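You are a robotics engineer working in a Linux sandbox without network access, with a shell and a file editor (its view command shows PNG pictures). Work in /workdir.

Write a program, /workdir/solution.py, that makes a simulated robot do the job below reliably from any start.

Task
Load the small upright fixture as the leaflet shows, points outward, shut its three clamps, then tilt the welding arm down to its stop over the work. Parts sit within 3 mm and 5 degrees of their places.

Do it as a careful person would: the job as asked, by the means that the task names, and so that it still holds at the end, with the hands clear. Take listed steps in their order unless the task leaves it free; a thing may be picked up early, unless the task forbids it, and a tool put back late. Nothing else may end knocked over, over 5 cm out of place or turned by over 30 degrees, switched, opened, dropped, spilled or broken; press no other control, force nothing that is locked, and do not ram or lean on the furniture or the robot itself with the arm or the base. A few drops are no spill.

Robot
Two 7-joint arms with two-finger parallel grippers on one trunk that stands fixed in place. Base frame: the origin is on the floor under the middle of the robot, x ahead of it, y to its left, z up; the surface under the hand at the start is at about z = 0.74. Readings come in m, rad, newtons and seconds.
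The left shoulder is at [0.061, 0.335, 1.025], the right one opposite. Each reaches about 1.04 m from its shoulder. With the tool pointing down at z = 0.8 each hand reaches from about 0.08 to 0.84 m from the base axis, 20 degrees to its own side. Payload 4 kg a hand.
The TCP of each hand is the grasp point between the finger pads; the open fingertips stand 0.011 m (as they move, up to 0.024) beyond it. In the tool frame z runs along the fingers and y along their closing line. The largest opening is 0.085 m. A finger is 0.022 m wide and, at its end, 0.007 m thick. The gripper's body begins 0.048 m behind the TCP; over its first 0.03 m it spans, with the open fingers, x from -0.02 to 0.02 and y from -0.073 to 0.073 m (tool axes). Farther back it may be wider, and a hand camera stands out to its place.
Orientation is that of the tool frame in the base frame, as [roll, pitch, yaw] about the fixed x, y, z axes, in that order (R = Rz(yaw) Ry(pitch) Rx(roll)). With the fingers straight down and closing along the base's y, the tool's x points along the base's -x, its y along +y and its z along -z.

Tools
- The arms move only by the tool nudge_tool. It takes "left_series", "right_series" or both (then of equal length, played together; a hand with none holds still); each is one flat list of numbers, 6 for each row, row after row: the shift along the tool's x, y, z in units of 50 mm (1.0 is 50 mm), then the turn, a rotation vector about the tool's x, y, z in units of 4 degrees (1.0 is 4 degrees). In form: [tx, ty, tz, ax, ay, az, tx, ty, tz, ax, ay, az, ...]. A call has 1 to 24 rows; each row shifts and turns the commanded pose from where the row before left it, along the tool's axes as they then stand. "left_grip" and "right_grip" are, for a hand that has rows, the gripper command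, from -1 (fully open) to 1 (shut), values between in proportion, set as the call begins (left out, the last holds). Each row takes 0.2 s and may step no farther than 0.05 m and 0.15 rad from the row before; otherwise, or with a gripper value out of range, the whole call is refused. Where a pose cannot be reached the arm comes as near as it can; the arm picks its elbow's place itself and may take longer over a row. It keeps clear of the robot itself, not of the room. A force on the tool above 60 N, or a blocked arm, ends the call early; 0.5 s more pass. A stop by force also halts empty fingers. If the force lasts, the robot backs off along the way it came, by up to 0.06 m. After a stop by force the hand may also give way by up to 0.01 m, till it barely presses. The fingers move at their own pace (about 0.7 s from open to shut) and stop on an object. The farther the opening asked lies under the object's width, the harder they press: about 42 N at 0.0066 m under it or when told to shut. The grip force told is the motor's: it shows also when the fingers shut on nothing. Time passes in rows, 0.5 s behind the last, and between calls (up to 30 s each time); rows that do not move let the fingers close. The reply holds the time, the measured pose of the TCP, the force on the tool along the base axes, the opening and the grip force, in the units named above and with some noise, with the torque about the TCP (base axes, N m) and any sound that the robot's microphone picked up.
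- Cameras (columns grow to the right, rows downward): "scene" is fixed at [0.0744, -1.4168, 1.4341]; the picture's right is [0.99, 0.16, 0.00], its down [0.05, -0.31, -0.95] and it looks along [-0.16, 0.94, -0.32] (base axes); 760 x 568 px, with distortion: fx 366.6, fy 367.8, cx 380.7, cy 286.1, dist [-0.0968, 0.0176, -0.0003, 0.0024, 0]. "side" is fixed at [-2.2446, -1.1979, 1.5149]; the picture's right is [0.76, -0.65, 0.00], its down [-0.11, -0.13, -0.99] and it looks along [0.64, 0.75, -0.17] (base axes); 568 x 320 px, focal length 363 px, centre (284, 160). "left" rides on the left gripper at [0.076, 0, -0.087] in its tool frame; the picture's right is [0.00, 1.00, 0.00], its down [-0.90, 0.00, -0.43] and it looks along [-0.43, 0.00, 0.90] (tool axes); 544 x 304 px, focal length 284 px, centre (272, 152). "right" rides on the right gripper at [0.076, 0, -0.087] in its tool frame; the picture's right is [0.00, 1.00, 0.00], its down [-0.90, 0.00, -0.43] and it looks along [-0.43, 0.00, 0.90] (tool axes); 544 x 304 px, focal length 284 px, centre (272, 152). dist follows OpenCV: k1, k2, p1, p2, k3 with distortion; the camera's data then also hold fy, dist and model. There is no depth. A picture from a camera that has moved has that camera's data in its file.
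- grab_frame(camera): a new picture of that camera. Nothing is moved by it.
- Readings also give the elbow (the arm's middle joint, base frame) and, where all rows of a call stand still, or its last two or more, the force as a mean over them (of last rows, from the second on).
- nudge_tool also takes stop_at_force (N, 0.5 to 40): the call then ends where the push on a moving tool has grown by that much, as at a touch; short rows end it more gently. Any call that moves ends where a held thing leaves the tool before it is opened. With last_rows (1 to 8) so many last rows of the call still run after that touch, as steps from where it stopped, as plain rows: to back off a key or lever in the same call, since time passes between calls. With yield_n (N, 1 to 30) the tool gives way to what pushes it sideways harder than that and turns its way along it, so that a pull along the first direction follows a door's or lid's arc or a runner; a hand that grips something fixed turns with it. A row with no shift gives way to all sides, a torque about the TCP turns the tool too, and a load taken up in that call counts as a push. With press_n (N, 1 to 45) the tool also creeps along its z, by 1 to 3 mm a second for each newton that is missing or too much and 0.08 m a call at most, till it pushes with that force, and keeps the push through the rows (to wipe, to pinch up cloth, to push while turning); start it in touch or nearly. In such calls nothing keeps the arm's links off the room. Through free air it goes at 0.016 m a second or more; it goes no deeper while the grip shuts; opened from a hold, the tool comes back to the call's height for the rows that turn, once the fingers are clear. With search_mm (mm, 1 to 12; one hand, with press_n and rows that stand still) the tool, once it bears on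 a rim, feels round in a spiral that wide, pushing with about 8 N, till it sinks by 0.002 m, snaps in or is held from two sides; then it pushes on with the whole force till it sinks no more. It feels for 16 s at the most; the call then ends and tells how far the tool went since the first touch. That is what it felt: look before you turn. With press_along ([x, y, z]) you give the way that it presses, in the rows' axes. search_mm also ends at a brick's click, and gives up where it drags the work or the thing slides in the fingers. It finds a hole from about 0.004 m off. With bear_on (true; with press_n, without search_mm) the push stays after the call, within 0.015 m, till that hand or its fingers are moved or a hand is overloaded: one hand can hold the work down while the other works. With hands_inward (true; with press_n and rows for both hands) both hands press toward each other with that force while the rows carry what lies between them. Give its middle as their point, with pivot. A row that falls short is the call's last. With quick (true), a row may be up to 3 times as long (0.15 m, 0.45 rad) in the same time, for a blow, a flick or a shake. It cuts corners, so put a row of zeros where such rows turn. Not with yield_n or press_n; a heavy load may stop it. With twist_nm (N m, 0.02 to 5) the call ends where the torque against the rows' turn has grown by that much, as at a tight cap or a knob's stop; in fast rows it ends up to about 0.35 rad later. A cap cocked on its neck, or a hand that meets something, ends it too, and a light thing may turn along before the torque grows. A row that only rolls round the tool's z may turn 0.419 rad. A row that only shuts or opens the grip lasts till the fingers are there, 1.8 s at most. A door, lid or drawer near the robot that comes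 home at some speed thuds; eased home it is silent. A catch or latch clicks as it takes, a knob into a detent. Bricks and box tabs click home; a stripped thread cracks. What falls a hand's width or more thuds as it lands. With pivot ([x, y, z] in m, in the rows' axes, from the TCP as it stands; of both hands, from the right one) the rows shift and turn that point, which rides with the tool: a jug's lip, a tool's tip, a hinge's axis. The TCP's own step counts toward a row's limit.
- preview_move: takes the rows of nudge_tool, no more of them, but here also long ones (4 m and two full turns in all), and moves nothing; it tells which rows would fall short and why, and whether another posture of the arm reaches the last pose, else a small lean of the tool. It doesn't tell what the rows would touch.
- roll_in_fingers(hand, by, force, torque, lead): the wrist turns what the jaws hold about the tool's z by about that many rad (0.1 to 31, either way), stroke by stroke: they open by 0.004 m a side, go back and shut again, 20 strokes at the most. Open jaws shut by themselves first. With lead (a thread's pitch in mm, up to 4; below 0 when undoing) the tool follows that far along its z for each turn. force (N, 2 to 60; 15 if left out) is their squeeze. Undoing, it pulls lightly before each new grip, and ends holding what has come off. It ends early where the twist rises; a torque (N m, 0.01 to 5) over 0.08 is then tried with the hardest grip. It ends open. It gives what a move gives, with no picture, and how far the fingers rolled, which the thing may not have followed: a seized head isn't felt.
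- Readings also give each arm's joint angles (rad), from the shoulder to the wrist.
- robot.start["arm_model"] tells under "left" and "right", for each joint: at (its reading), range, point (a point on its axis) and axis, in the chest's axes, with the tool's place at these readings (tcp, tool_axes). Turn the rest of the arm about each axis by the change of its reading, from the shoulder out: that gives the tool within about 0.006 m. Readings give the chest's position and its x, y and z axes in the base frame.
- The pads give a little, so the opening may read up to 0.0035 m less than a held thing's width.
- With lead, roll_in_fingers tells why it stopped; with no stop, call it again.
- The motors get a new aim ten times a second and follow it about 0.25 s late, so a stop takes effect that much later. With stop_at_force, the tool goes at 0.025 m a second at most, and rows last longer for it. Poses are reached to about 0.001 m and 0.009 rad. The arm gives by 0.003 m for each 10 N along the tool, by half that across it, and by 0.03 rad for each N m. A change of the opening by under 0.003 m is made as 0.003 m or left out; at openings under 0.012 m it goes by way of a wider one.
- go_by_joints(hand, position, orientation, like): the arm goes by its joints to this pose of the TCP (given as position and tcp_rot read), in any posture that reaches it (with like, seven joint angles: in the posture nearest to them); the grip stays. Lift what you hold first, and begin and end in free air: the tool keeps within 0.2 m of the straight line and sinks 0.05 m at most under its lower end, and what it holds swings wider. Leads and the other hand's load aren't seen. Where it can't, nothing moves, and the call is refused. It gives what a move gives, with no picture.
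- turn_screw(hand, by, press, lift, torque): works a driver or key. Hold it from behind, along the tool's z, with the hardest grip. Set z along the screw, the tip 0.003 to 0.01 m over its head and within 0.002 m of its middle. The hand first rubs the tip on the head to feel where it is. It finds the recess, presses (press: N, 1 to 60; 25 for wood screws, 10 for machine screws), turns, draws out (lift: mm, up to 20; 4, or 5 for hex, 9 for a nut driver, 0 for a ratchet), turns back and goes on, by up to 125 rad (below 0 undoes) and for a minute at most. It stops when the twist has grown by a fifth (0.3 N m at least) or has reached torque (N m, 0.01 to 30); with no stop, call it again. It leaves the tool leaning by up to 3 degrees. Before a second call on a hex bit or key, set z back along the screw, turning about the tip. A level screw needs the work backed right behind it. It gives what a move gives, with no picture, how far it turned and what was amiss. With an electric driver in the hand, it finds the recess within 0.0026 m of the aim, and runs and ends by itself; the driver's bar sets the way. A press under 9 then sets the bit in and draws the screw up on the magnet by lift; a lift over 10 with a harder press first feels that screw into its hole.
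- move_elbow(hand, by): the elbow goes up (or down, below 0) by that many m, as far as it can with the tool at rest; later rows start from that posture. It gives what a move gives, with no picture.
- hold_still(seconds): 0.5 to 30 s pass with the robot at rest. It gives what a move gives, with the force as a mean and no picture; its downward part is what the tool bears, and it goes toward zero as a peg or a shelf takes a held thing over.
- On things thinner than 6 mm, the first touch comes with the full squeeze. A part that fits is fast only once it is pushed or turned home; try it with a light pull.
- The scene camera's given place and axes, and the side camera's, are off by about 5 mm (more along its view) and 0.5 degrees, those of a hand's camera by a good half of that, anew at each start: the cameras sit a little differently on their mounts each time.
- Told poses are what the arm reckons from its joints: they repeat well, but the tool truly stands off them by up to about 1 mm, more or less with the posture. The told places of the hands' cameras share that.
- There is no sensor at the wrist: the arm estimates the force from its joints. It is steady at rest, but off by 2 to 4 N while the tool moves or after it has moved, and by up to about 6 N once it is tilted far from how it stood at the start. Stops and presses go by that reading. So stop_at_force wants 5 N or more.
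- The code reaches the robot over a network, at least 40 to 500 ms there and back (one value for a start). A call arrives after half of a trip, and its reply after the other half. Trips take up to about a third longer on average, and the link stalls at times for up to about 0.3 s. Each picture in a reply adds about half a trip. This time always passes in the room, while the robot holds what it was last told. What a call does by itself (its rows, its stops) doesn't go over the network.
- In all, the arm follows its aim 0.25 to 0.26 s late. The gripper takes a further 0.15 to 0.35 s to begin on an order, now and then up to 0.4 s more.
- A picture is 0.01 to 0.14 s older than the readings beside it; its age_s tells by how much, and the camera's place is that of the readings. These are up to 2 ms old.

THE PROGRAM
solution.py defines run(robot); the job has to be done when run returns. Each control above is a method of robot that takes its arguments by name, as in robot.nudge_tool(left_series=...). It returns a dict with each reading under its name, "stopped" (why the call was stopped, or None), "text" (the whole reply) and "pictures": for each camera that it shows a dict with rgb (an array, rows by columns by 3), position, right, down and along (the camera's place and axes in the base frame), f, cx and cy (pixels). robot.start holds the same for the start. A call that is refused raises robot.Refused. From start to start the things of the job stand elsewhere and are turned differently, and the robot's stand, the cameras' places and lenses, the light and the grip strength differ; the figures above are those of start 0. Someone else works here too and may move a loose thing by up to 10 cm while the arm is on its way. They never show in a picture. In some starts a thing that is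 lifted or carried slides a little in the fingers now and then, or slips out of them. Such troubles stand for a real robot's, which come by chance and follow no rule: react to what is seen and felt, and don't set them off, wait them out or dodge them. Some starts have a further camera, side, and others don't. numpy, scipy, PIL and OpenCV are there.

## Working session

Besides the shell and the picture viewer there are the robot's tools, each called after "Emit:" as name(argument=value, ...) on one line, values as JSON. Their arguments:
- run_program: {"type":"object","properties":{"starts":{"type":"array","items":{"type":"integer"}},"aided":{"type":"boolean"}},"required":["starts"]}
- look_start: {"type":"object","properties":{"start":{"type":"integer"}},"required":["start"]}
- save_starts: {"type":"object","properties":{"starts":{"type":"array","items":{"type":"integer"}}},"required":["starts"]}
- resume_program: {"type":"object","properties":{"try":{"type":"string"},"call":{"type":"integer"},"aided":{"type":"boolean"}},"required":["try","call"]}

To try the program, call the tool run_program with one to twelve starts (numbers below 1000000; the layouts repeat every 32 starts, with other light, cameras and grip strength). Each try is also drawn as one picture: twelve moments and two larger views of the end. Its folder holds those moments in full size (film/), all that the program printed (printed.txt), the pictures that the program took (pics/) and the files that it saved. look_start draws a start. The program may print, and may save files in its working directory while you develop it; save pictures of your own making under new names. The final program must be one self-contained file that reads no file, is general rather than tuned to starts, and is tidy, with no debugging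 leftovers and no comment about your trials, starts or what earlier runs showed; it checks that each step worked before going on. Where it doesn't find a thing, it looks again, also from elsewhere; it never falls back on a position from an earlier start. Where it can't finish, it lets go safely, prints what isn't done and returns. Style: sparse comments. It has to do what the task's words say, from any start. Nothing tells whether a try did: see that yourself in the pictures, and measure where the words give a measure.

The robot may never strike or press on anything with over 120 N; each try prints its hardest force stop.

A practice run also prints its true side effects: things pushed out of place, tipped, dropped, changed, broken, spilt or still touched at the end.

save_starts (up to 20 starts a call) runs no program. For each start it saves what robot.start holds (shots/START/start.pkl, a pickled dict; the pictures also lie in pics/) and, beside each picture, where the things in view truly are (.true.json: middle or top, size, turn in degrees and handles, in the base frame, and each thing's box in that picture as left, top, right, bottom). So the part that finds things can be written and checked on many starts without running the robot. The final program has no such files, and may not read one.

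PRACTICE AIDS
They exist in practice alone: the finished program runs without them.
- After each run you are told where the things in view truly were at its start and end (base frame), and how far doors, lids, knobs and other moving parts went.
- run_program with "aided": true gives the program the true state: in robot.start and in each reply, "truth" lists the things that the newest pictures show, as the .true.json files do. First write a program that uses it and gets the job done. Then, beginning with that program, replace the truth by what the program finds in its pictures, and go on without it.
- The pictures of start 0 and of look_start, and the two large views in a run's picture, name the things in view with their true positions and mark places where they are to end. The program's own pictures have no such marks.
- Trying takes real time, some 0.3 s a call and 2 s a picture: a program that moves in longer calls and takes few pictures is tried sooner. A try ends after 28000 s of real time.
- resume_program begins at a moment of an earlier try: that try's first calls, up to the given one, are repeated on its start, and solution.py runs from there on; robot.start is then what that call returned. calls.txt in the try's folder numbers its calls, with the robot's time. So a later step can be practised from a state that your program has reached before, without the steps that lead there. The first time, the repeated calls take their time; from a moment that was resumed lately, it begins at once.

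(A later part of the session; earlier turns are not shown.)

```bash
cd /workdir; cat dev/src/65_look.py dev/src/70_handle.py
```

```text
    def look(self, arm, points, distance, heading=0., like=None, then=(), but=None, elevation=68):
        """A picture of some points from about a distance and a heading, or with the hand turned about as in 'like'."""
        points = np.atleast_2d(points)
        middle, blockers, obstacles = points.mean(0), self.blockers(but), self.obstacles()
        wanted = [] if like is None else [(like @ arm.mount)[:3, :3]]
        wanted += [(turn(z=heading + a) @ turn(y=e - 65) @ DOWN @ arm.mount)[:3, :3]
                   for a in range(0, 360, 30) for e in (elevation, elevation - 17, elevation + 17)]
        options = []
        for axes, far in itertools.product(wanted, (1, 1.25, 0.85, 1.6, 2)):
            camera = frame(axes, middle) @ turn(x=-7) @ shift(z=-distance * far)
            seen = carry(inv(camera), points)
            seen = (np.abs(seen[:, :2] / seen[:, 2:] - (0, -0.12)) < (0.85, 0.38)).all(1) & ~hidden(points, camera[:3, 3], blockers)
            cost = apart(frame(axes), frame(wanted[0]))[1] / 90 + 2 * abs(far - 1) + 5 * (1 - seen.mean())
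            options.append((cost, camera @ inv(arm.mount)))
        options.sort(key=lambda option: option[0])
        hand = arm.boxes() if arm.load else hand_boxes(round(OPEN))
        tools = (tool for _, tool in options if gaps((tool @ hand)[None], obstacles, 25)[0] >= 24
                 and self.postures(arm, [tool], planning=True))
        for tool in itertools.islice(tools, 3):
            try:
                self.travel(arm, [tool], then)
            except NoWay:
                continue
            if arm.load is None and arm.width < OPEN - 3:
                arm.grip(OPEN)
            view = self.snap(arm)
            if arm.calibrated:
                self.register(view)
            return view
        raise NoWay('no place to look from')

    def look_with_either(self, points, distance, **options):
        """The same with the working hand or, if that cannot get there, with the other."""
        first, second = sorted(self.arms, key=lambda arm: arm.parked)
        try:
            return self.look(first, points, distance, **options)
        except NoWay:
            return self.look(second, points, distance, **options)

    def find_fixture(self):
        views = [View(arm, self.robot.start['pictures'][arm.name]) for arm in self.arms]
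        pose, score = spot_fixture(views, self.clamps)
        for yaw, arm in itertools.product((0, 30, -30), self.arms):
            if score > 0.65:
                break
            arm.move([arm.base @ shift(*arm.told[:2, 3], 1230) @ turn(z=yaw) @ DOWN])
            views.append(self.snap(arm))
            pose, score = spot_fixture(views, self.clamps)
        if score < 0.45:
            raise Setback('the fixture was not found')
        for arm in self.arms:
            arm.base = arm.mean_base = inv(pose) @ arm.base
        for arm in self.arms[::-1]:
            own = [view for view in views if view.arm is arm]
            for k, (x, y, heading) in enumerate(((0, 60, 15), (60, 150, 75), (0, 0, 0), (0, 40, 40))):
                if not arm.calibrated:
                    with suppress(NoWay):
                        own.append(self.look(arm, (x, arm.side * y, 30), 440, -arm.side * heading))
                    if k:
                        self.calibrate(arm, own)
            self.views += own * arm.calibrated
        self.arms_in_use = [arm for arm in self.arms if arm.calibrated]
        if not self.arms_in_use:
            raise Setback('the fixture could not be made out')

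    def map_bench(self):
        """Marks where the bench is bare and what else than the parts stands on it."""
        odd = []
        for view in self.views:
            known = self.open_pixels(view) & ~view.cover([carry(b, CORNERS) for p in self.parts for b in p.boxes()], 3)
            odd.append(np.where(np.abs(view.warm - view.arm.wood - 0.07) > 0.33, 1., -1.) * known)
        self.free = on_bench(BENCH_GRID.points) & (self.hull(self.views, odd, 0) < -0.5)
        for part in self.parts:
            self.free |= np.abs(carry(inv(part.pose), np.dstack([BENCH_GRID.points, np.full(BENCH_GRID.shape, part.middle[2])]))
                                - part.kind.middle).__lt__(np.ptp(part.kind.points, axis=0) / 2 + 25).all(2)
        tops = ((self.hull(self.views, odd, 18) > 0.4) & on_bench(BENCH_GRID.points)).astype(np.uint8)
        boxes = [box(-200, 250, 480, 900, 0, 100)]
        for outline in cv2.findContours(cv2.morphologyEx(tops, cv2.MORPH_OPEN, np.ones((6, 6))), cv2.RETR_EXTERNAL,
                                        cv2.CHAIN_APPROX_SIMPLE)[0]:
            centre, (a, b), yaw = cv2.minAreaRect(BENCH_GRID.points[outline[:, 0, 1], outline[:, 0, 0]].astype(np.float32))
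            boxes.append(shift(*centre) @ turn(z=yaw) @ box(-a / 2 - 2, a / 2 + 2, -b / 2 - 2, b / 2 + 2, 0, 25))
        self.clutter = np.array(boxes)
        log('clutter', [(b[:2, 3].round(), norm(b[:3, :2], axis=0).round()) for b in boxes[1:]])  # DEV

    def survey(self, wanted, near=None):
        """Looks the bench over until the wanted kinds of part have turned up in the wanted numbers."""
        stops = [] if near is None else [(*near[:2], 0), (*near[:2], 70 * np.sign(-near[1]))]
        stops += [(-90, -90, 0), (-90, 110, 0), (110, -150, 90), (110, 260, -70), (150, -60, 150), (260, 280, 0),
                  (150, 120, -140), (-90, 0, 80), (-90, 0, -80), (280, -150, 60), (-60, 300, 0), (-60, -220, 0)]
        stops = stops[:3]  # DEV
        for stop in [None] + stops:
            if stop is not None:
                with suppress(NoWay):
                    self.views.append(self.look_with_either((*stop[:2], 0), 400, heading=stop[2]))
            if not self.views:
                continue
            kept = [part for part in self.parts if part.slot or part.sure]
            self.parts = list(kept)
            for part in self.find_lying(self.views, set(wanted)):
                fits = all(gaps(part.boxes()[None], other.boxes(), 1)[0] > -4 for other in kept)
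                if fits and sum(p.kind is part.kind for p in self.parts) < wanted.count(part.kind):
                    self.parts.append(part)
            if all(sum(p.kind is kind for p in self.parts) >= wanted.count(kind) for kind in wanted):
                break
        if self.free is None:
            self.map_bench()
        for part in self.parts:  # DEV
            log('part', part.kind.name, pp(part.pose), log_truth(self, part))  # DEV

    def inspect(self, arm, part, like, then):
        """Takes a good look at a loose part before the hand closes in on it."""
        points = carry(part.pose, np.unique(part.kind.points.round(-1), axis=0) * 0.9 + 0.1 * part.kind.middle)
        self.tag = 'inspect ' + part.kind.name  # DEV
        view = self.look(arm, points, 170 + 0.6 * np.ptp(points, axis=0).max(), like=like, then=then, but=part)
        self.refit(part, [view], (4, 4, 0.3, 0.3, 0.3, 3), (6, 4, 2.5, 1.5))

    def refit(self, part, views, spread, reaches, shade=0.3):
        pose, edges, count = self.fit_part(part, part.pose, views, spread, reaches, shade)
        moved = change(part.pose, pose)  # DEV
        part.pose = pose
        log('refit', part.kind.name, moved, round(edges, 2), count, pp(pose), log_truth(self, part))  # DEV
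        if edges < 0.35 and count > 20:
            raise Lost(part)

    def confirm(self, arm, part):
        self.tag = 'confirm ' + part.kind.name  # DEV
        view = self.snap(arm)
        self.register(view)
        self.refit(part, [view], (1.5, 1.5, 0.4, 0.3, 0.3, 1), (4, 2.5, 1.5))

    def check_hold(self, arm):
        """Measures how the load sits in the fingers."""
        arm.mind_load()
        self.tag = 'hold ' + arm.load.kind.name  # DEV
        view = self.snap(arm)
        self.register(view)
        before = arm.hold  # DEV
        arm.hold, arm.down = self.fit_hold(arm, view), -arm.tool[2, :3]
        arm.load.pose = arm.tool @ arm.hold
        log('hold', (carry(arm.hold @ inv(before), PADS) - PADS), change(before, arm.hold)[3:], log_truth(self, arm.load))  # DEV

    def fit_hold(self, arm, view):
        kind, to_camera = arm.load.kind, inv(arm.mount @ arm.lens)

        def fitted(hold):
            sighting = Sighting(view, kind.edges, lambda x: to_camera @ about(PADS, twist(x)) @ hold, kind.shades, 0.7)
            x = align([sighting], (1.5, 0.3, 1.5, 0.3, 1.5, 0.3), (4, 3, 2, 1.5))
            return sighting.support * min(1, sighting.count / 12), about(PADS, twist(x)) @ hold

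        fits = [fitted(arm.hold)]
        if fits[0][0] < 0.85:
            downs = unit(np.array([arm.down, -arm.tool[2, :3], arm.down - arm.tool[2, :3]]) * (1, 0, 1))
            moves = list(itertools.product(downs, np.arange(0, 31, 1.5), np.arange(-30, 31, 2)))
            holds = np.array([shift(*down * slide) @ about(PADS, turn(y=pivot)) for down, slide, pivot in moves]) @ arm.hold
            borne, whole = view.scan(kind.edges, to_camera @ holds, ~view.hand_mask())
            odds = np.array([slide + abs(pivot) for _, slide, pivot in moves]) / 250
            for hold in leaders(holds, borne / (whole + 2) - odds, kind.points, 8, 3):
                edges, hold = fitted(hold)
                fits.append((edges - 0.06 - sum(apart(inv(arm.hold) @ shift(*PADS), inv(hold) @ shift(*PADS))) / 150, hold))
        log('   fits', [round(f[0], 2) for f in fits])  # DEV
        return max(fits, key=lambda fit: fit[0])[1]

    def settle(self, arm, part, place):
        """Checks how a part stands after it was let go."""
        if part.kind is CROSS and place.name:
            part.pose = shift(part.middle[0] + 1.5, part.middle[1], place.pose[2, 3])
        self.tag = 'settle ' + part.kind.name  # DEV
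        view = self.snap(arm)
        self.register(view)
        self.refit(part, [view], (2, 2, 1, 1, 1, 2), (5, 3, 2, 1.5), 0.7)
        part.sure = True
        if place.name:
            part.slot, place.part = place, part
# ---------------------------------------------------------------- moving parts

class Place:
    """Where a part is to stand. It comes in by one of the ways, each a list of offsets, and is let go at one of
    the releases; both come with a cost. Once home it bears on something within slack of the release's height."""

    def __init__(self, name, kind, pose, ways, releases=None, slack=3., spread=14):
        self.name, self.kind, self.pose, self.ways = name, kind, pose, ways
        self.releases, self.slack, self.spread = releases or [(0, pose)], slack, spread
        self.part = None


def fixture_slots():
    feet, uprights = [], []
    for name, side in (('right', -1), ('left', 1)):
        nest = shift(0, side * NEST_Y, NEST_Z)
        ways = [(0, [shift(-60, side * 3, 22), shift(z=9)]),
                (0.4, [shift(-75, side * 3, 20) @ about(nest[:3, 3], turn(y=20)), shift(-25, 0, 9), shift(z=8)]),
                (1, [shift(-85, side * 3, 12) @ about(nest[:3, 3], turn(y=12)), shift(-55, 0, 6), shift(z=6)])]
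        feet.append(Place(name + ' foot', FOOT, nest, ways, slack=1.9, spread=8))
        pose = shift(z=5) @ nest @ turn(z=90 - 90 * side)
        ways = [(0, [shift(-85, side * 1.5, 32), shift(-1.5, side * 1.5, 32)])]
        uprights.append(Place(name + ' upright', UPRIGHT, pose, ways, [(0, shift(-0.3, side * 1.3) @ pose)], slack=6))
    # The hand only fits between the uprights leaning toward the robot, so the tube is set down on its near edge.
    releases = [(lean / 40 + abs(x + 7) / 10, shift(x, 0, 79) @ about((-8, 0, -8), turn(y=-lean)))
                for lean in (0, 6, 10, 14, 18, 22) for x in (-3, -5, -7, -9)]
    ways = [(0, [shift(z=155), shift(z=132)])]
    return feet + uprights + [Place('cross tube', CROSS, shift(-1.6, 0, 79), ways, releases, spread=6)]


Fit = namedtuple('Fit', 'cost grasp place release way')
Option = namedtuple('Option', 'cost pick place release way path')
Plan = namedtuple('Plan', Option._fields + ('arm',))
CLEAR = 22


def backed(tool, distance):
    return tool @ shift(z=-distance)


def squared(hold, kind):
    """A part's pose in the hand once the pads have centred it and turned its nearest face to them."""
    axis = hold[:3, np.abs(hold[1, :3]).argmax()]
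    spin = np.degrees(np.cross(axis * np.sign(axis[1]), (0, 1, 0)))
    hold = about(PADS, turn(*spin)) @ hold
    return shift(y=-hold[1, 3]) @ hold


class Handler(Watch):
    """Plans and carries out the picking and placing."""

    def room(self, part, steps, width):
        """The hand's least clearance over some steps, each of which holds one pose for every candidate."""
        hand, obstacles, gap = hand_boxes(round(width)), self.obstacles([part])[:-1], np.full(len(steps[0]), 12.)
        for poses in steps:
            live = np.flatnonzero(gap > 0.5)
            if len(live):
                boxes = poses[live, None] @ hand
                fingers_low = gaps(boxes[:, :10], BENCH[None], 3) < 1
                gap[live] = np.minimum.reduce([gap[live], gaps(boxes, obstacles, 12), 12. * ~fingers_low,
                                               gaps(boxes[:, 10:], BENCH[None], 20) - 8])
        return gap

    def picks(self, part, pose, grasps):
        """Those of the grasps, each (cost, pose in the part's frame, ...), that can be made with the part at a pose."""
        grasps = [g for g in grasps if (pose @ g[1])[2, 2] < -0.6]
        tools = np.reshape([pose @ g[1] for g in grasps], (-1, 4, 4))
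        gap = self.room(part, [backed(tools, d) for d in (0, CLEAR / 2, CLEAR)], part.kind.width + 14)
        return [(g[0] + 3 / least, *g[1:]) for g, least in zip(grasps, gap) if least > 1.2]

    def fits(self, part, grasps, place):
        """The ways to put a part that is held by one of the grasps in a place, and to draw the hand back."""
        tries = [(cost + more, grasp, release) for cost, grasp in grasps for more, release in place.releases
                 if (release @ grasp)[2, 2] < 0.1]
        tools, found = np.reshape([release @ grasp for _, grasp, release in tries], (-1, 4, 4)), []
        for more, way in place.ways:
            steps = dense([offset @ place.pose for offset in way] + [place.pose], 15, 5)[::-1] @ inv(place.pose)
            gap = self.room(part, steps[:, None] @ tools, part.kind.width + place.spread)
            found += [Fit(cost + more + 3 / least, grasp, place, release, way)
                      for (cost, grasp, release), least in zip(tries, gap) if least > 0.5]
        return found

    @staticmethod
    def options(pose, fits):
        return [Option(cost + apart(pose @ grasp, release @ grasp)[1] / 200, pose @ grasp, place, release, way,
                       [offset @ release @ grasp for offset in (*way, np.eye(4))]) for cost, grasp, place, release, way in fits]

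    def best(self, options, arms, held=False, further=None, effort=25):
        """The cheapest option that an arm can carry out; further(option) is the cost of what must follow it."""
        plan, known, patience = None, {}, 60 + 12 * effort

        def strain(arm, path):
            key = arm.name, np.round(path, 2).tobytes()
            if key not in known:
                known[key] = self.least_strain(arm, path)
            return known[key]

        for option in sorted(options, key=lambda o: o.cost):
            if len(known) > patience or effort <= 0 or plan and plan.cost < option.cost + 0.8:
                break
            for arm in arms:
                first = [backed(option.pick, CLEAR), option.pick][held:]
                apiece = 0 if held else strain(arm, first)
                if apiece == np.inf or not self.in_reach(arm, np.array(option.path)):
                    continue
                apiece += strain(arm, option.path)
                bound = (plan.cost if plan else np.inf) - option.cost - 0.4 * arm.parked
                if apiece / 2 >= bound:
                    continue
                whole = first + [shift(z=60) @ option.pick] + option.path
                in_one = (self.strain(arm, arm.joints[None], dense(whole, 45, 10), True)[0] if held
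                          else self.least_strain(arm, whole))
                total = min(in_one, 2 + apiece)
                if total < bound and further:
                    total += further(option)
                if total < bound:
                    plan = Plan(total + option.cost + 0.4 * arm.parked, *option[1:], arm)
                effort -= plan is not None
        return plan

    def least_strain(self, arm, path):
        postures = self.postures(arm, path, planning=True)
        return postures[0][0] if postures else np.inf

    def spots(self, part, pose, slot, rest):
        """Free places on the bench at which a part can be set down, resting so, to be gripped anew."""
        free = self.free.astype(np.uint8)
        for b in np.concatenate([self.things([part]), self.clutter]):
            corners = np.stack(BENCH_GRID.index(carry(b, CORNERS))[::-1], 1).astype(np.int32)
            cv2.fillConvexPoly(free, cv2.convexHull(corners), 0)
        room, points = cv2.distanceTransform(free, cv2.DIST_L2, 3) * BENCH_GRID.cell, BENCH_GRID.points[::8, ::8]
        detour = norm(points - pose[:2, 3], axis=2) + norm(points - slot.pose[:2, 3], axis=2)
        brink = np.minimum(points[..., 0] - BENCH_TOP[0], points[..., 1] - BENCH_TOP[2])
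        stretch = np.min([np.abs(norm(points - carry(arm.base, arm.chain.shoulder)[:2], axis=2) - 480) for arm in self.arms_in_use], 0)
        cost = (detour / 500 + np.maximum(0, 85 - room[::8, ::8]) / 40 + np.maximum(0, 150 - brink) / 120
                + np.maximum(0, stretch - 110) / 100)
        cost[(room[::8, ::8] < 36) | (points[..., 0] > 190)] = np.inf
        places = []
        while len(places) < 8 and np.isfinite(cost.min()):
            point = points[np.unravel_index(cost.argmin(), cost.shape)]
            releases = [(cost.min(), release) for release in (shift(*point) @ turn(z=yaw) @ rest for yaw in range(0, 360, 30))
                        if room[BENCH_GRID.index(carry(release, part.kind.points))].min() > 12]
            places.append(Place(None, part.kind, shift(*point), [(0, [shift(z=30)])], releases, 6 if part.kind is UPRIGHT else 3))
            cost[norm(points - point, axis=2) < 70] = np.inf
        return places

    def plan(self, part, slot):
        """The next transfer on a part's way to its slot: straight there, or to a spot where it is gripped anew."""
        kind, holders = part.kind, [arm for arm in self.arms if arm.load is part]
        grasps = [(cost, s @ grasp) for s in kind.symmetries for cost, grasp in kind.grasps]
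        endings = [fit._replace(grasp=s @ fit.grasp, release=fit.release @ inv(s))
                   for fit in self.fits(part, grasps, slot) for s in kind.symmetries]

        def search(pose, regrips, effort, held=False):
            arms = holders if held else self.arms_in_use
            if held:
                picks = [(0, inv(arms[0].hold))]
                fits = [fit._replace(grasp=picks[0][1], release=fit.release @ s) for s in kind.symmetries
                        for fit in self.fits(part, [(0, s @ picks[0][1])], slot)]
            else:
                fits = self.picks(part, pose, endings)
            direct = self.best(self.options(pose, fits), arms, held, effort=effort)
            if not regrips or direct and (direct.cost < 6 or held):
                return direct
            if not held:
                picks = sorted(self.picks(part, pose, grasps), key=lambda pick: pick[0])
                picks = [p for p in picks if any(self.in_reach(arm, (pose @ p[1])[None]) for arm in arms)][:16]
            level = [rest @ s for rest in kind.rests for s in kind.symmetries]
            rest = np.eye(4) if kind is UPRIGHT and regrips == 1 else max(level, key=lambda r: r[2, :3] @ pose[2, :3])
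            fits = [fit for place in self.spots(part, pose, slot, rest) for fit in self.fits(part, picks, place)]
            onward = {}

            def further(option):
                key = option.release.tobytes()
                if key not in onward and len(onward) < 60 // regrips ** 2:
                    plan = search(option.release, regrips - 1, 3)
                    onward[key] = plan.cost if plan else np.inf
                return onward.get(key, np.inf)

            plans = direct, self.best(self.options(pose, fits), arms, held, further, effort // regrips ** 3 + 1)
            return min((plan for plan in plans if plan), key=lambda plan: plan.cost, default=None)

        plan = search(part.pose, 1, 25, bool(holders)) or search(part.pose, 2, 25, bool(holders))
        if plan is None:
            raise Setback(f'no way to bring the {slot.name} in')
        return plan

    def pick(self, plan, part):
        arm, kind = plan.arm, part.kind
        planned, grasp = part.pose, inv(part.pose) @ plan.pick
        then = [shift(z=60) @ plan.pick, *plan.path]
        self.inspect(arm, part, plan.pick, [backed(plan.pick, CLEAR), plan.pick, *then])
        if np.max(np.divide(apart(planned, part.pose), (6, 5))) > 1:
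            return
        arm.grip(kind.width + 14)
        self.travel(arm, [backed(part.pose @ grasp, CLEAR), part.pose @ grasp], then)
        self.confirm(arm, part)
        tool = part.pose @ grasp
        arm.go([backed(tool, 12)], step=5, touch=10)
        arm.go([backed(tool, 4)], step=3, touch=8, trim=True)
        arm.move([tool], step=2, touch=8, trim=True)
        if apart(arm.tool, tool)[0] > 3:
            raise Setback('the fingers met something')
        arm.grip(0)
        if abs(arm.width - kind.width + 1) > 3:
            raise Setback(f'the grip on the {kind.name} missed')
        arm.load, arm.hold = part, squared(inv(arm.tool) @ part.pose, kind)
        if part.slot:
            part.slot.part = part.slot = None
        arm.go([shift(z=15) @ arm.tool], step=5, touch=20)
        self.check_hold(arm)
        if apart(arm.hold, inv(grasp))[0] > 5:
            self.lower(arm, planned, 3)
            arm.load = None
            arm.grip(kind.width + 14)
            arm.go([backed(arm.tool, CLEAR)], step=5, touch=12)

    def lower(self, arm, release, slack):
        """Lowers the load until it bears on something; tells whether that is at the height it should be."""
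        tool, height = release @ inv(arm.hold), arm.load.middle[2] - carry(release, arm.load.kind.middle)[2]
        stops = [z for z in (height - 4, height - 9, 12, 6) if 5 < z < height - 3]
        for z in sorted(stops, reverse=True) + [-3, -8]:
            for _ in range(3):
                before = arm.tool[2, 3]
                trouble = arm.move([shift(z=z) @ tool], step=2 if before - tool[2, 3] < 45 else 4, touch=7, trim=True)
                arm.mind_load()
                height = arm.tool[2, 3] - tool[2, 3]
                if not trouble or height < slack or before - arm.tool[2, 3] < 0.7:
                    break
            if trouble:
                log('lowered to', round(height, 2))  # DEV
                return height < slack
        raise Setback('nothing bears the part')

    def put(self, plan):
        arm, place, release, part = plan.arm, plan.place, plan.release, plan.arm.load
        self.travel(arm, plan.path)
        planned = arm.hold
        for offset in plan.way:
            if offset is not plan.way[0]:
                arm.go([offset @ release @ inv(arm.hold)], step=5, touch=10)
            self.check_hold(arm)
            if np.max(np.divide(apart(inv(planned), inv(arm.hold)), (3, 3))) > 1:
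                if not self.fits(part, [(0, inv(arm.hold))], Place(None, part.kind, place.pose, [(0, plan.way)], [(0, release)], spread=place.spread)):
                    return
                planned = arm.hold
        tries = [(0, 0)] + [(0, 0), (0, 1.3), (0, -1.3), (1.3, 0), (-1.3, 0)] * bool(place.name)
        for k, (x, y) in enumerate(tries):
            if k:
                arm.go([shift(z=12) @ arm.tool], step=4)
                self.check_hold(arm)
            goal = shift(x, y) @ release
            arm.go([shift(z=arm.load.middle[2] - carry(goal, part.kind.middle)[2]) @ goal @ inv(arm.hold)], step=3, touch=10)
            if self.lower(arm, goal, place.slack):
                break
        else:
            arm.go([plan.way[-1] @ release @ inv(arm.hold)], step=5)
            raise Setback(f'the {part.kind.name} does not go home')
        arm.load = None
        arm.grip(part.kind.width + place.spread)
        arm.go([offset @ arm.tool for offset in plan.way[::-1]], step=5, touch=12)
        self.settle(arm, part, place)
```

```bash
cd /workdir; cat dev/src/80_job.py dev/hook.py dev/truthutil.py dev/fake.py dev/fakeall.sh dev/thold.py dev/show.py dev/lg.sh dev/build.py dev/off.py
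```

```text
# ---------------------------------------------------------------- the job

class Job(Handler):
    def __init__(self, robot):
        super().__init__(robot)
        self.slots = fixture_slots()

    def fill(self, slot):
        """One step toward having a slot's part in it."""
        held = [arm.load for arm in self.arms if arm.load]
        if held:
            plan = self.plan(held[0], slot)
            log('PUT', slot.name, plan.arm.name, plan.place.name, round(plan.cost, 2), pp(plan.release))  # DEV
            return self.put(plan)
        loose = [part for part in self.parts if part.kind is slot.kind and not part.slot]
        if not loose:
            raise Setback(f'the {slot.name} was not found')
        part = min(loose, key=lambda p: (not p.sure, norm(p.middle - slot.pose[:3, 3])))
        plan = self.plan(part, slot)
        log('PICK', slot.name, plan.arm.name, plan.place.name, round(plan.cost, 2), pp(plan.pick @ inv(DOWN)))  # DEV
        return self.pick(plan, part)

    def choose(self, paths, width, lever):
        """The roomiest and easiest of some (cost, path) for the hand at a lever, and the arm for it."""
        obstacles, best = self.obstacles([lever]), (np.inf, None, None)
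        for cost, path in paths:
            gap = gaps(dense(path, 10, 5)[:, None] @ hand_boxes(width), obstacles, 15).min()
            for arm in self.arms_in_use if gap > 3 else ():
                total = cost + 6 / gap + 0.5 * arm.parked
                if total < best[0]:
                    best = min(best, (total + self.least_strain(arm, path), arm, path), key=lambda option: option[0])
        if best[1] is None:
            raise NoWay(f'the {lever.name} is out of reach')
        return best[1:]

    def shut(self, lever):
        """Pushes a clamp's grip round with the closed fingertips until it has snapped over and bears on its stop."""
        def tool(tips, lean, yaw):
            return shift(*tips) @ turn(y=-lean) @ turn(z=yaw) @ DOWN @ shift(z=-tip(0))

        angles, paths = np.arange(-10, 112, 10), []
        for lean in (0, 12, 24):
            if lever is self.clamps[2]:
                arc = [carry(lever.pose(a), (42, -15, 0)) for a in angles[1:]]
                paths += [(lean / 20, [tool(p, lean, yaw) for p in [arc[0] + (18, 0, 0), *arc, arc[-1] - (2, 0, 4)]])
                          for yaw in (90, -90)]
            else:
                way = -np.sign(lever.hinge[1, 3])
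                paths += [(abs(lean - 12) / 40 + abs(share - 0.7) + flip / 300,
                           [tool(carry(lever.pose(a), (46, -20, 0)) - (0, 0, 10), lean, flip + way * share * (a + 10)) for a in angles])
                          for share in (0.7, 0.45) for flip in (0, 180)]
        arm, path = self.choose([(cost, [backed(path[0], 45), *path]) for cost, path in paths], 0, lever)
        self.travel(arm, path)
        self.tag = 'before ' + lever.name  # DEV
        self.register(self.snap(arm))
        arm.grip(0)
        arm.go(path[1:2], step=5, touch=10)
        arm.move(path[2:-3], step=4, touch=25)
        arm.move(path[-3:], step=2, touch=10)
        lever.angle = lever.travel
        arm.go([path[-5], backed(path[-5], 45)], step=8)
        self.tag = 'after ' + lever.name  # DEV
        self.look(arm, lever.grip(lever.angle), 250, like=arm.tool, but=lever)

    def tilt(self, lever):
        """Leads the welding arm by its handle down to its stop."""
        def tool(angle, lean, share, yaw):
            return shift(*lever.grip(angle)) @ turn(y=-lean - share * angle) @ turn(z=yaw) @ DOWN @ shift(z=-8)

        angles = [*np.arange(lever.angle, 48, 4), 48, 58]
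        paths = [(abs(share - 0.5) + abs(lean - 10) / 60 + yaw / 300, [tool(a, lean, share, yaw) for a in angles])
                 for lean in (-10, 0, 10, 22, 35) for share in (0.7, 0.5, 0.3) for yaw in (0, 180)]
        arm, path = self.choose([(cost, [backed(path[0], 55), *path]) for cost, path in paths], 50, lever)
        self.travel(arm, path)
        arm.grip(50)
        self.tag = 'before ' + lever.name  # DEV
        self.register(self.snap(arm))
        arm.go(path[1:2], step=5, touch=10)
        arm.grip(20)
        if not 19 < arm.width < 30:
            raise Setback('the grip on the welding arm missed')
        arm.move(path[2:-1], step=5, touch=20)
        arm.move(path[-1:], step=2, touch=11)
        lever.angle = lever.travel
        arm.grip(50)
        arm.go([backed(arm.tool, 55)], step=8)
        self.tag = 'after ' + lever.name  # DEV
        self.look(arm, lever.grip(lever.angle), 300, like=arm.tool, but=lever)

    def work(self):
        self.find_fixture()
        self.survey([slot.kind for slot in self.slots])
        for slot in self.slots:
            for _ in range(14):
                try:
                    if slot.part is None:
                        self.fill(slot)
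                except Lost as lost:
                    log('SETBACK', lost)  # DEV
                    self.parts.remove(lost.part)
                    self.views = []
                    for part in self.parts:
                        part.sure = True
                    self.tag = 'search'  # DEV
                    self.survey([slot.kind for slot in self.slots], lost.part.middle)
                except Setback as setback:
                    log('SETBACK', setback)  # DEV
                    if 'not found' in str(setback):  # DEV
                        return  # DEV
        for lever in self.clamps:
            self.shut(lever)
        self.tilt(self.welder)
        for arm in self.arms:
            self.park(arm)


def run(robot):
    try:  # DEV
        pass  # DEV
        Job(robot).work()
    finally:  # DEV
        save_shots(robot)  # DEV
import pickle as _pickle, time as _time
np.set_printoptions(precision=2, suppress=True, linewidth=200, legacy='1.25')
_LOG = [None]
_SHOTS = []
_T0 = _time.process_time()
_N = [0]
def log(*a):
    if _LOG[0] is None:
        _LOG[0] = open('log.txt', 'w')
    print(*a, file=_LOG[0], flush=True)
def pp(T):
    return '%s %s' % (np.round(T[:3, 3], 1), np.round(Rotation.from_matrix(T[:3, :3]).as_euler('xyz', degrees=True), 1))
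def log_call(arm, control, arguments, reply):
    _N[0] += 1
    extra = [l for l in reply['text'].split('\n') if l.strip() and not l.startswith(('left_', 'right_', 'time', 'chest', 'left joints', 'right joints', 'truth'))]
    a = {k: (len(v) // 6 if k.endswith('series') else v) for k, v in arguments.items() if k not in ('position', 'orientation', 'like')}
    if control == 'grab_frame':
        log('   #%d grab %s' % (_N[0], arm.name)); return
    log('   #%d t=%.0f cpu=%.0f %s %s -> %s w=%.1f F=%s' % (_N[0], reply.get('time', 0), _time.process_time() - _T0, control[:5], a, pp(arm.tool @ inv(DOWN)), arm.width, arm.force), (reply['stopped'] or '')[:90], load_err(arm), str(extra)[:300] if extra else '')
def keep_shot(cell, view):
    arm = view.arm
    _SHOTS.append(dict(hand=arm.name, pic=arm.readings['pictures'][arm.name], truth=arm.readings.get('truth'), tag=getattr(cell, 'tag', ''), call=_N[0],
        last={k: v for k, v in arm.readings.items() if k not in ('pictures', 'truth', 'arm_model')}, base=arm.mean_base, lens=arm.lens, wood=arm.wood,
        load=None if arm.load not in cell.parts else cell.parts.index(arm.load), hold=arm.hold, parts=[(p.kind.name, p.pose, p.slot is not None) for p in cell.parts],
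        levers=[l.angle for l in (*cell.clamps, cell.welder)]))
    log('   shot', len(_SHOTS) - 1, getattr(cell, 'tag', ''))
def save_shots(robot):
    _pickle.dump((robot.start, _SHOTS), open('shots.pkl', 'wb'))
def log_truth(cell, part):
    truth = cell.arms[0].readings.get('truth')
    if not truth: return ''
    e = truth_err(part, truth, truth_base(cell.robot.start['truth']))
    return 'ERR %s' % (None if e is None else np.round(e, 1))
def load_err(arm):
    truth = arm.readings.get('truth')
    if not truth or arm.load is None: return ''
    e = truth_err(arm.load, truth, truth_base(arm.robot.start['truth']))
    return 'LOAD %s' % (None if e is None else np.round(e, 1))
def truth_base(truth):
    T = {t['name']: t for t in truth}
    m, w = T['middle fixture clamp lever'], T['welding arm']
    yaw = np.degrees(np.arctan2(m['axis'][1], m['axis'][0])) - 90
    yaw = 15 * round(yaw / 15) if abs(yaw - 15 * round(yaw / 15)) < 1 else yaw
    R = turn(z=yaw)
    o = (np.array(m['pivot']) * 1000 - carry(R, (-74, 0, 87)) + np.array(w['pivot']) * 1000 - carry(R, (125, 8, 85))) / 2
    return inv(shift(*o) @ R)
def lever_now(cell):
    return {t['name'][:6]: t['now'] for t in cell.arms[0].readings.get('truth', []) if 'now' in t and 'plunger' not in t['name']}
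KINDS = {'spigot foot': FOOT, 'pointed upright': UPRIGHT, 'short cross tube': CROSS}
def truth_err(part, truth, B):
    c = [(norm(carry(B, np.array(t['centre']) * 1000) - part.middle), t) for t in truth if KINDS.get(t['name']) is part.kind]
    if not c: return None
    t = min(c, key=lambda i: i[0])[1]
    d = part.middle - carry(B, np.array(t['centre']) * 1000)
    P = inv(B) @ part.pose
    if part.kind is UPRIGHT and t['tilt'] > 45: a = (np.degrees(np.arctan2(P[1, 2], P[0, 2])) - t['yaw'] - 90 + 180) % 360 - 180
    elif part.kind is CROSS: a = (np.degrees(np.arctan2(P[1, 1], P[0, 1])) - t['yaw'] + 90) % 180 - 90
    else: a = (np.degrees(np.arctan2(P[1, 0], P[0, 0])) - t['yaw'] + 45) % 90 - 45
    return np.r_[d, a, t['tilt']]
# Kinematic stand-in for the robot: tests planning only, with true poses in place of vision.
import sys; sys.path.insert(0,'/workdir/dev')
from off import *
import os,traceback
class Fake:
    class Refused(Exception): pass
    def __init__(s,start):
        s.start=start; s.r=dict(start); s.ch={h:Chain(start,h) for h in('left','right')}; s.t=0; s.calls=0; s.swings=0; s.job=None; s.pics=0; s.mingap=99; s.log=[]
        s.q={h:np.array(start[h+'_joint angles']) for h in s.ch}; s.aim={h:s.ch[h].forward(s.q[h][None])[0][0] for h in s.ch}
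        for h in s.ch: s.set(h)
        s.start=dict(s.r)
    def set(s,h):
        T=s.ch[h].forward(s.q[h][None])[0][0]
        s.r[h+'_position']=T[:3,3]/1000; s.r[h+'_tcp_rot']=Rotation.from_matrix(T[:3,:3]).as_euler('xyz'); s.r[h+'_joint angles']=s.q[h].copy()
    def reply(s,stopped=None,text=''):
        s.calls+=1; s.t+=0.6; return dict(s.r,stopped=stopped,text=text,time=s.t)
    def hold_still(s,seconds): s.t+=seconds; return s.reply()
    def nudge_tool(s,left_series=None,right_series=None,left_grip=None,right_grip=None,stop_at_force=None):
        h='left' if left_series else 'right'; rows=np.reshape(left_series or right_series,(-1,6)); g=left_grip if h=='left' else right_grip
        assert len(rows)<=24 and norm(rows[:,:3],axis=1).max()<=1 and norm(rows[:,3:],axis=1).max()*4<=8.59
        arm=s.job.arms[h=='left']
        if g is not None:
            w=85*(1-g)/2; T=arm.base@s.aim[h]
            for p in s.job.parts:
                if gaps((T@box(-10,10,-5,5,0,20))[None,None],p.boxes(),1)[0]<0: w=max(w,p.kind.width-1)
            if norm(T[:3,3]-s.job.welder.grip(s.job.welder.angle))<15: w=max(w,24)
            s.r[h+'_opening']=w/1000
        for row in rows:
            nxt=s.aim[h]@twist(row*(50,50,50,4,4,4)); s.t+=max(0.2,norm(row[:3])*50/25*bool(stop_at_force))
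            if stop_at_force and s.floor is not None and (arm.base@nxt)[2,3]<s.floor-0.5:
                s.set(h); s.r[h+'_position'][2]+=(s.floor-(arm.base@s.aim[h])[2,3])/1000; return s.reply('force')
            Q,m=s.ch[h].follow(s.q[h][None],[nxt,nxt])
            if s.ch[h].margin(Q[0,-1])<0 or norm(s.ch[h].forward(Q[:,-1])[0][0,:3,3]-nxt[:3,3])>1:
                s.set(h); return s.reply(text='out of reach')
            s.q[h]=Q[0,-1]; s.aim[h]=nxt
        s.set(h); return s.reply()
    floor=None
    def go_by_joints(s,hand,position,orientation,like):
        s.q[hand]=np.array(like); s.aim[hand]=s.ch[hand].forward(s.q[hand][None])[0][0]; s.set(hand); s.t+=2.5; s.swings+=1; return s.reply()
def truth_parts(r,B):
    out=[]
    for t in r.truth:
        k=KINDS.get(t['name'])
        if not k: continue
        c=carry(B,np.array(t['centre'])*1000); R=frame(B[:3,:3])@turn(z=t['yaw'])
        if k is UPRIGHT: R=R@turn(z=90)@turn(y=90)
        if k is CROSS: R=R@turn(z=90)
        c[2]={FOOT:11,UPRIGHT:12.5,CROSS:10}[k]
        out.append(Part(k,shift(*c)@R@shift(*-k.middle)))
    return out
class FJob(Job):
    def snap(s,arm): s.robot.pics+=1; return None
    def register(s,v): pass
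    def refit(s,*a,**k): pass
    def check_hold(s,arm): s.robot.pics+=1
    def calibrate(s,arm,own): arm.calibrated=True
    def find_fixture(s):
        B=s.B
        for arm in s.arms: arm.base=arm.mean_base=B
        for arm in s.arms[::-1]:
            for x,y,hd in ((0,60,15),(60,150,75)):
                try: s.look(arm,(x,arm.side*y,30),440,-arm.side*hd)
                except NoWay as e: log('NOLOOK',arm.name,e)
            arm.calibrated=True
        s.arms_in_use=list(s.arms)
    def survey(s,*a,**k):
        s.parts=s.P; s.free=on_bench(BENCH_GRID.points)
        s.clutter=np.array([box(-200,250,480,900,0,100)]+[shift(-20,y)@box(-60,60,-13,13,0,25) for y in(383,440)]+[shift(100,y)@box(-19,19,-19,19,0,25) for y in(375,440)])
    def lower(s,arm,release,slack):
        s.robot.floor=(release@inv(arm.hold))[2,3]
        try: return super().lower(arm,release,slack)
        finally: s.robot.floor=None; s.robot.aim[arm.name]=arm.aim
    def lever_angle(s,lever,*a,**k): return lever.angle
def trial(st,verbose=False,mod=None):
    r=load_start(st); f=Fake(r.start); j=FJob(f); f.job=j; j.B=truth_base(r.truth); j.P=truth_parts(r,j.B)
    if mod: mod(j)
    import io; buf=io.StringIO(); sol._LOG[0]=buf; t=time.process_time(); err=''
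    try: j.work()
    except Exception as e: trial.exc=e; err=traceback.format_exc(limit=-4) if not isinstance(e,Setback) else repr(e)+' '+' '.join(x.name for x in traceback.extract_tb(e.__traceback__))
    trial.job=j
    L=buf.getvalue().split('\n')
    if verbose: print('\n'.join(l[:200] for l in L if verbose>1 or not l.startswith('   #')))
    print(st,'parts',len(j.P),'t=%d calls=%d swings=%d pics=%d cpu=%.0f'%(f.t,f.calls,f.swings,f.pics,time.process_time()-t),' '.join(l.split()[3 if 'cross' in l else 3][0]+('>' if 'None' not in l else '_')+l.split('[')[0].split()[-1] for l in L if l.startswith('PICK')),err,flush=True)
if __name__=='__main__':
    v=sys.argv.count('-v')
    for st in [int(a) for a in sys.argv[1:] if a!='-v'] or range(22): trial(st,v)
#!/bin/bash
# fakeall.sh starts...
cd /workdir; python dev/build.py out=/tmp/sol.py >/dev/null
export NOBUILD=1 OMP_NUM_THREADS=1 OPENBLAS_NUM_THREADS=1
echo ${@:-$(seq 0 21)} | tr ' ' '\n' | xargs -P2 -I{} sh -c 'timeout 100 python -W ignore dev/fake.py {} || echo {} TIMEOUT' 2>&1 | sort -n
import sys; sys.path.insert(0,'/workdir/dev')
from show import *
import io
sol._LOG[0]=open('/dev/null','w')
def load_cases(runs):
  for run in runs:
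    r,shots=open_run(run); B=truth_base(r.start['truth']); hold=None; n=0
    for k,sh in enumerate(shots):
        if not sh['tag'].startswith('hold'): hold=None; continue
        j,arm,v=restore(r,sh); j.register(v)
        if hold is None: hold=sh['hold']; down=-arm.tool[2,:3]; n=0
        n+=1
        if n>4: continue
        arm.hold=hold; arm.down=down; buf=io.StringIO(); sol._LOG[0]=buf; t=time.time(); h=j.fit_hold(arm,v); t=time.time()-t; sol._LOG[0]=open('/dev/null','w')
        arm.load.pose=arm.tool@h; e=truth_err(arm.load,sh['truth'],B); P=arm.load.pose
        tilt=np.degrees(np.arccos(np.clip(P[2,2],-1,1))) if arm.load.kind is not CROSS else np.degrees(np.arcsin(abs(P[2,1])))
        row=[]
        for d,pv in TESTS:
            arm.hold=inv(shift(*unit(-arm.tool[2,:3]*(1,0,1))*d)@about(PADS,turn(y=pv)))@h; h2=j.fit_hold(arm,v)
            row.append(norm(carry(h2,arm.load.kind.points)-carry(h,arm.load.kind.points),axis=1).max())
        print(run[-7:],k,sh['tag'][5:10],'side' if arm.load.kind is UPRIGHT and abs(h[2,2])<0.7 else '    ','moved',(carry(h@inv(hold),PADS)-PADS).round(1),'err',e[:3].round(1),'tilt %.0f/%.0f'%(tilt,e[4]),buf.getvalue().strip()[5:24],'|',np.round(row,0),flush=True)
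        hold=h; down=-arm.tool[2,:3]
TESTS=[(3,0),(6,2),(11,-3),(18,0),(4,10)]
if __name__=='__main__': load_cases(sys.argv[1:])
# show.py run cols scale shot...   (overlay of the model as it stood when the shot was taken)
import sys; sys.path.insert(0,'/workdir/dev')
import warnings; warnings.simplefilter('ignore')
from off import *
import off
KN={k.name:k for k in (FOOT,UPRIGHT,CROSS)}
def open_run(run):
    d=glob.glob(f'/workdir/runs/{int(run):03d}_*')[0] if str(run).isdigit() else run
    r=R(); r.start,shots=pickle.load(open(d+'/shots.pkl','rb'))
    if shots[0]['lens'].shape!=(4,4):
        keep=sol._LOG[0]; sol._LOG[0]=open('/dev/null','w')
        for hand in ('left','right'):
            j=Job(r); arm=j.arms[hand=='left']
            for a in j.arms: a.base=a.mean_base=shots[-1]['base']
            j.calibrate(arm,[View(arm,r.start['pictures'][hand])]+[View(arm,s['pic']) for s in shots[:4] if s['hand']==hand])
            for s in shots:
                if s['hand']==hand: s['lens']=arm.lens; s['base_']=arm.mean_base
        for s in shots: s['base']=s['base_']
        sol._LOG[0]=keep; pickle.dump((r.start,shots),open(d+'/shots.pkl','wb'))
    return r,shots
def restore(r,sh):
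    j=Job(r); arm=j.arms[sh['hand']=='left']; arm.readings.update(sh['last']); arm.readings['truth']=sh['truth']
    for a in j.arms: a.base=a.mean_base=sh['base']; a.wood=sh['wood']
    arm.lens=sh['lens']; arm.calibrated=True; j.arms_in_use=list(j.arms)
    for n,p,s in sh['parts']:
        q=Part(KN[n],p); q.slot=s or None; j.parts.append(q)
    if sh['load'] is not None: arm.load=j.parts[sh['load']]; arm.hold=sh['hold']
    for l,a in zip((*j.clamps,j.welder),sh['levers']): l.angle=a
    return j,arm,View(arm,sh['pic'])
if __name__=='__main__':
    r,shots=open_run(sys.argv[1]); ims=[]; sol._LOG[0]=open('/dev/null','w')
    for k in sys.argv[4:]:
        sh=shots[int(k.rstrip('p'))]; j,arm,v=restore(r,sh); j.register(v)
        if arm.load: arm.load.pose=arm.tool@arm.hold
        items=[] if k.endswith('p') else [(p.kind.edges,p.pose,j.blockers(p),(0,255,0)) for p in j.parts]
        im=draw(v,items,float(sys.argv[3]),rgb=sh['pic']['rgb']); cv2.putText(im,k+' '+sh['tag'],(4,14),0,0.5,(0,255,255),1); ims.append(im)
    mont(ims,int(sys.argv[2]))
#!/bin/bash
# lg.sh folder : condensed log
grep -vE "hold_ |^   shot|^register|   cand|grab |go_by|^   #.*nudge" $1/log.txt | cut -c1-${2:-170}
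import sys,glob,re
# build.py [final] [extra files...]
args=sys.argv[1:]; final='final' in args; extra=[a for a in args if a.endswith('.py') and not a.startswith('out=')]
out=[a[4:] for a in args if a.startswith('out=')]; out=out[0] if out else '/workdir/solution.py'
parts=[]
for f in sorted(glob.glob('/workdir/dev/src/*.py')):
    t=open(f).read().strip('\n')
    if t.startswith('    '): parts[-1]+='\n\n'+t
    else: parts.append(t)
if not final: parts.insert(1,open('/workdir/dev/hook.py').read().strip('\n'))
if not final: extra.insert(0,'/workdir/dev/truthutil.py')
parts+=[open(f).read().strip('\n') for f in extra]
s='\n\n\n'.join(parts)+'\n'
if final: s=''.join(l for l in s.splitlines(True) if not l.rstrip().endswith('# DEV'))
open(out,'w').write(s); print(out,len(s.splitlines()),'lines')
import sys,subprocess,pickle,json,time,glob
import os
if not os.environ.get('NOBUILD'): subprocess.run([sys.executable,'/workdir/dev/build.py','out=/tmp/sol.py'],stdout=subprocess.DEVNULL)
sys.path.insert(0,'/tmp')
from sol import *
import sol
sol._LOG[0]=sys.stdout
class R:
    class Refused(Exception): pass
def load_start(s):
    r=R(); r.start=pickle.load(open(f'/workdir/shots/{s}/start.pkl','rb'))
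    T={}
    for c in ('scene','right','left','side'):
        try:
            for t in json.load(open(f'/workdir/shots/{s}/pics/000_{c}.true.json'))['things']: T[t['name']+str(t['centre'])]=t
        except FileNotFoundError: pass
    r.truth=list(T.values()); return r
def draw(view,items,sc=2,g=0.7,rgb=None):
    im=cv2.resize((255*(rgb[...,::-1]/255.)**g).astype(np.uint8),None,fx=sc,fy=sc,interpolation=cv2.INTER_CUBIC)
    for edges,pose,bl,col,*oh in items:
        P,_,_=view.edge_samples(edges,inv(view.pose)@pose,inv(pose)@bl,*oh)
        for u,v in (view.project(carry(inv(view.pose)@pose,P))+.5)*sc-.5: cv2.circle(im,(int(round(u)),int(round(v))),1,col,-1)
    return im[::-1,::-1].copy()
def mont(ims,cols,out='/tmp/a.png'):
    h=max(i.shape[0] for i in ims);w=max(i.shape[1] for i in ims); rows=(len(ims)+cols-1)//cols
    M=np.zeros((rows*h,cols*w,3),np.uint8)
    for k,i in enumerate(ims): M[k//cols*h:k//cols*h+i.shape[0],k%cols*w:k%cols*w+i.shape[1]]=i
    cv2.imwrite(out,M)
```

```bash
cd /workdir; ls; ls runs; ls runs/010_start5 runs/010_start5/film; cat runs/010_start5/printed.txt | tail -20; cat start0/pics/000_scene.json | head -50
```

```text
dev
pics
runs
shots
solution.py
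start0
003_start0
004_start0
005_start0
006_start0
007_start0
008_start0
009_start17
010_start12
010_start15
010_start3
010_start5
runs/010_start5:
calls.txt
film
film.png
log.txt
pics
printed.txt
shots.pkl
solution.py

runs/010_start5/film:
00_0s.png
01_50s.png
02_89s.png
03_145s.png
04_227s.png
05_318s.png
06_512s.png
07_669s.png
08_825s.png
09_1022s.png
10_1201s.png
11_1439s.png
    self.look(arm, lever.grip(lever.angle), 250, like=arm.tool, but=lever)
    ~~~~~~~~~^^^^^^^^^^^^^^^^^^^^^^^^^^^^^^^^^^^^^^^^^^^^^^^^^^^^^^^^^^^^^
  File "solution.py", line 1133, in look
    self.travel(arm, [tool], then)
    ~~~~~~~~~~~^^^^^^^^^^^^^^^^^^^
  File "solution.py", line 852, in travel
    self.arrive(arm, path, then)
    ~~~~~~~~~~~^^^^^^^^^^^^^^^^^
  File "solution.py", line 863, in arrive
    if self.change_posture(arm, ahead, postures):
       ~~~~~~~~~~~~~~~~~~~^^^^^^^^^^^^^^^^^^^^^^
  File "solution.py", line 907, in change_posture
    arm.swing(stop)
    ~~~~~~~~~^^^^^^
  File "solution.py", line 537, in swing
    reply = self.call('go_by_joints', hand=self.name, position=(pose[:3, 3] / 1000).tolist(), like=q.tolist(),
                      orientation=Rotation.from_matrix(pose[:3, :3]).as_euler('xyz').tolist())
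  File "solution.py", line 491, in call
    raise Setback(f'{control} was refused: {refusal}')
<run_path>.Setback: go_by_joints was refused: it found no way there; nothing moved
{"position": [0.0744, -1.4168, 1.4341], "right": [0.9864, 0.1645, 0.0], "down": [0.0519, -0.311, -0.949], "along": [-0.1561, 0.9361, -0.3153], "f": 366.6, "cx": 380.7, "cy": 286.1, "fy": 367.8, "dist": [-0.0968, 0.0176, -0.0003, 0.0024, 0], "model": "radial", "age_s": 0.098}
```

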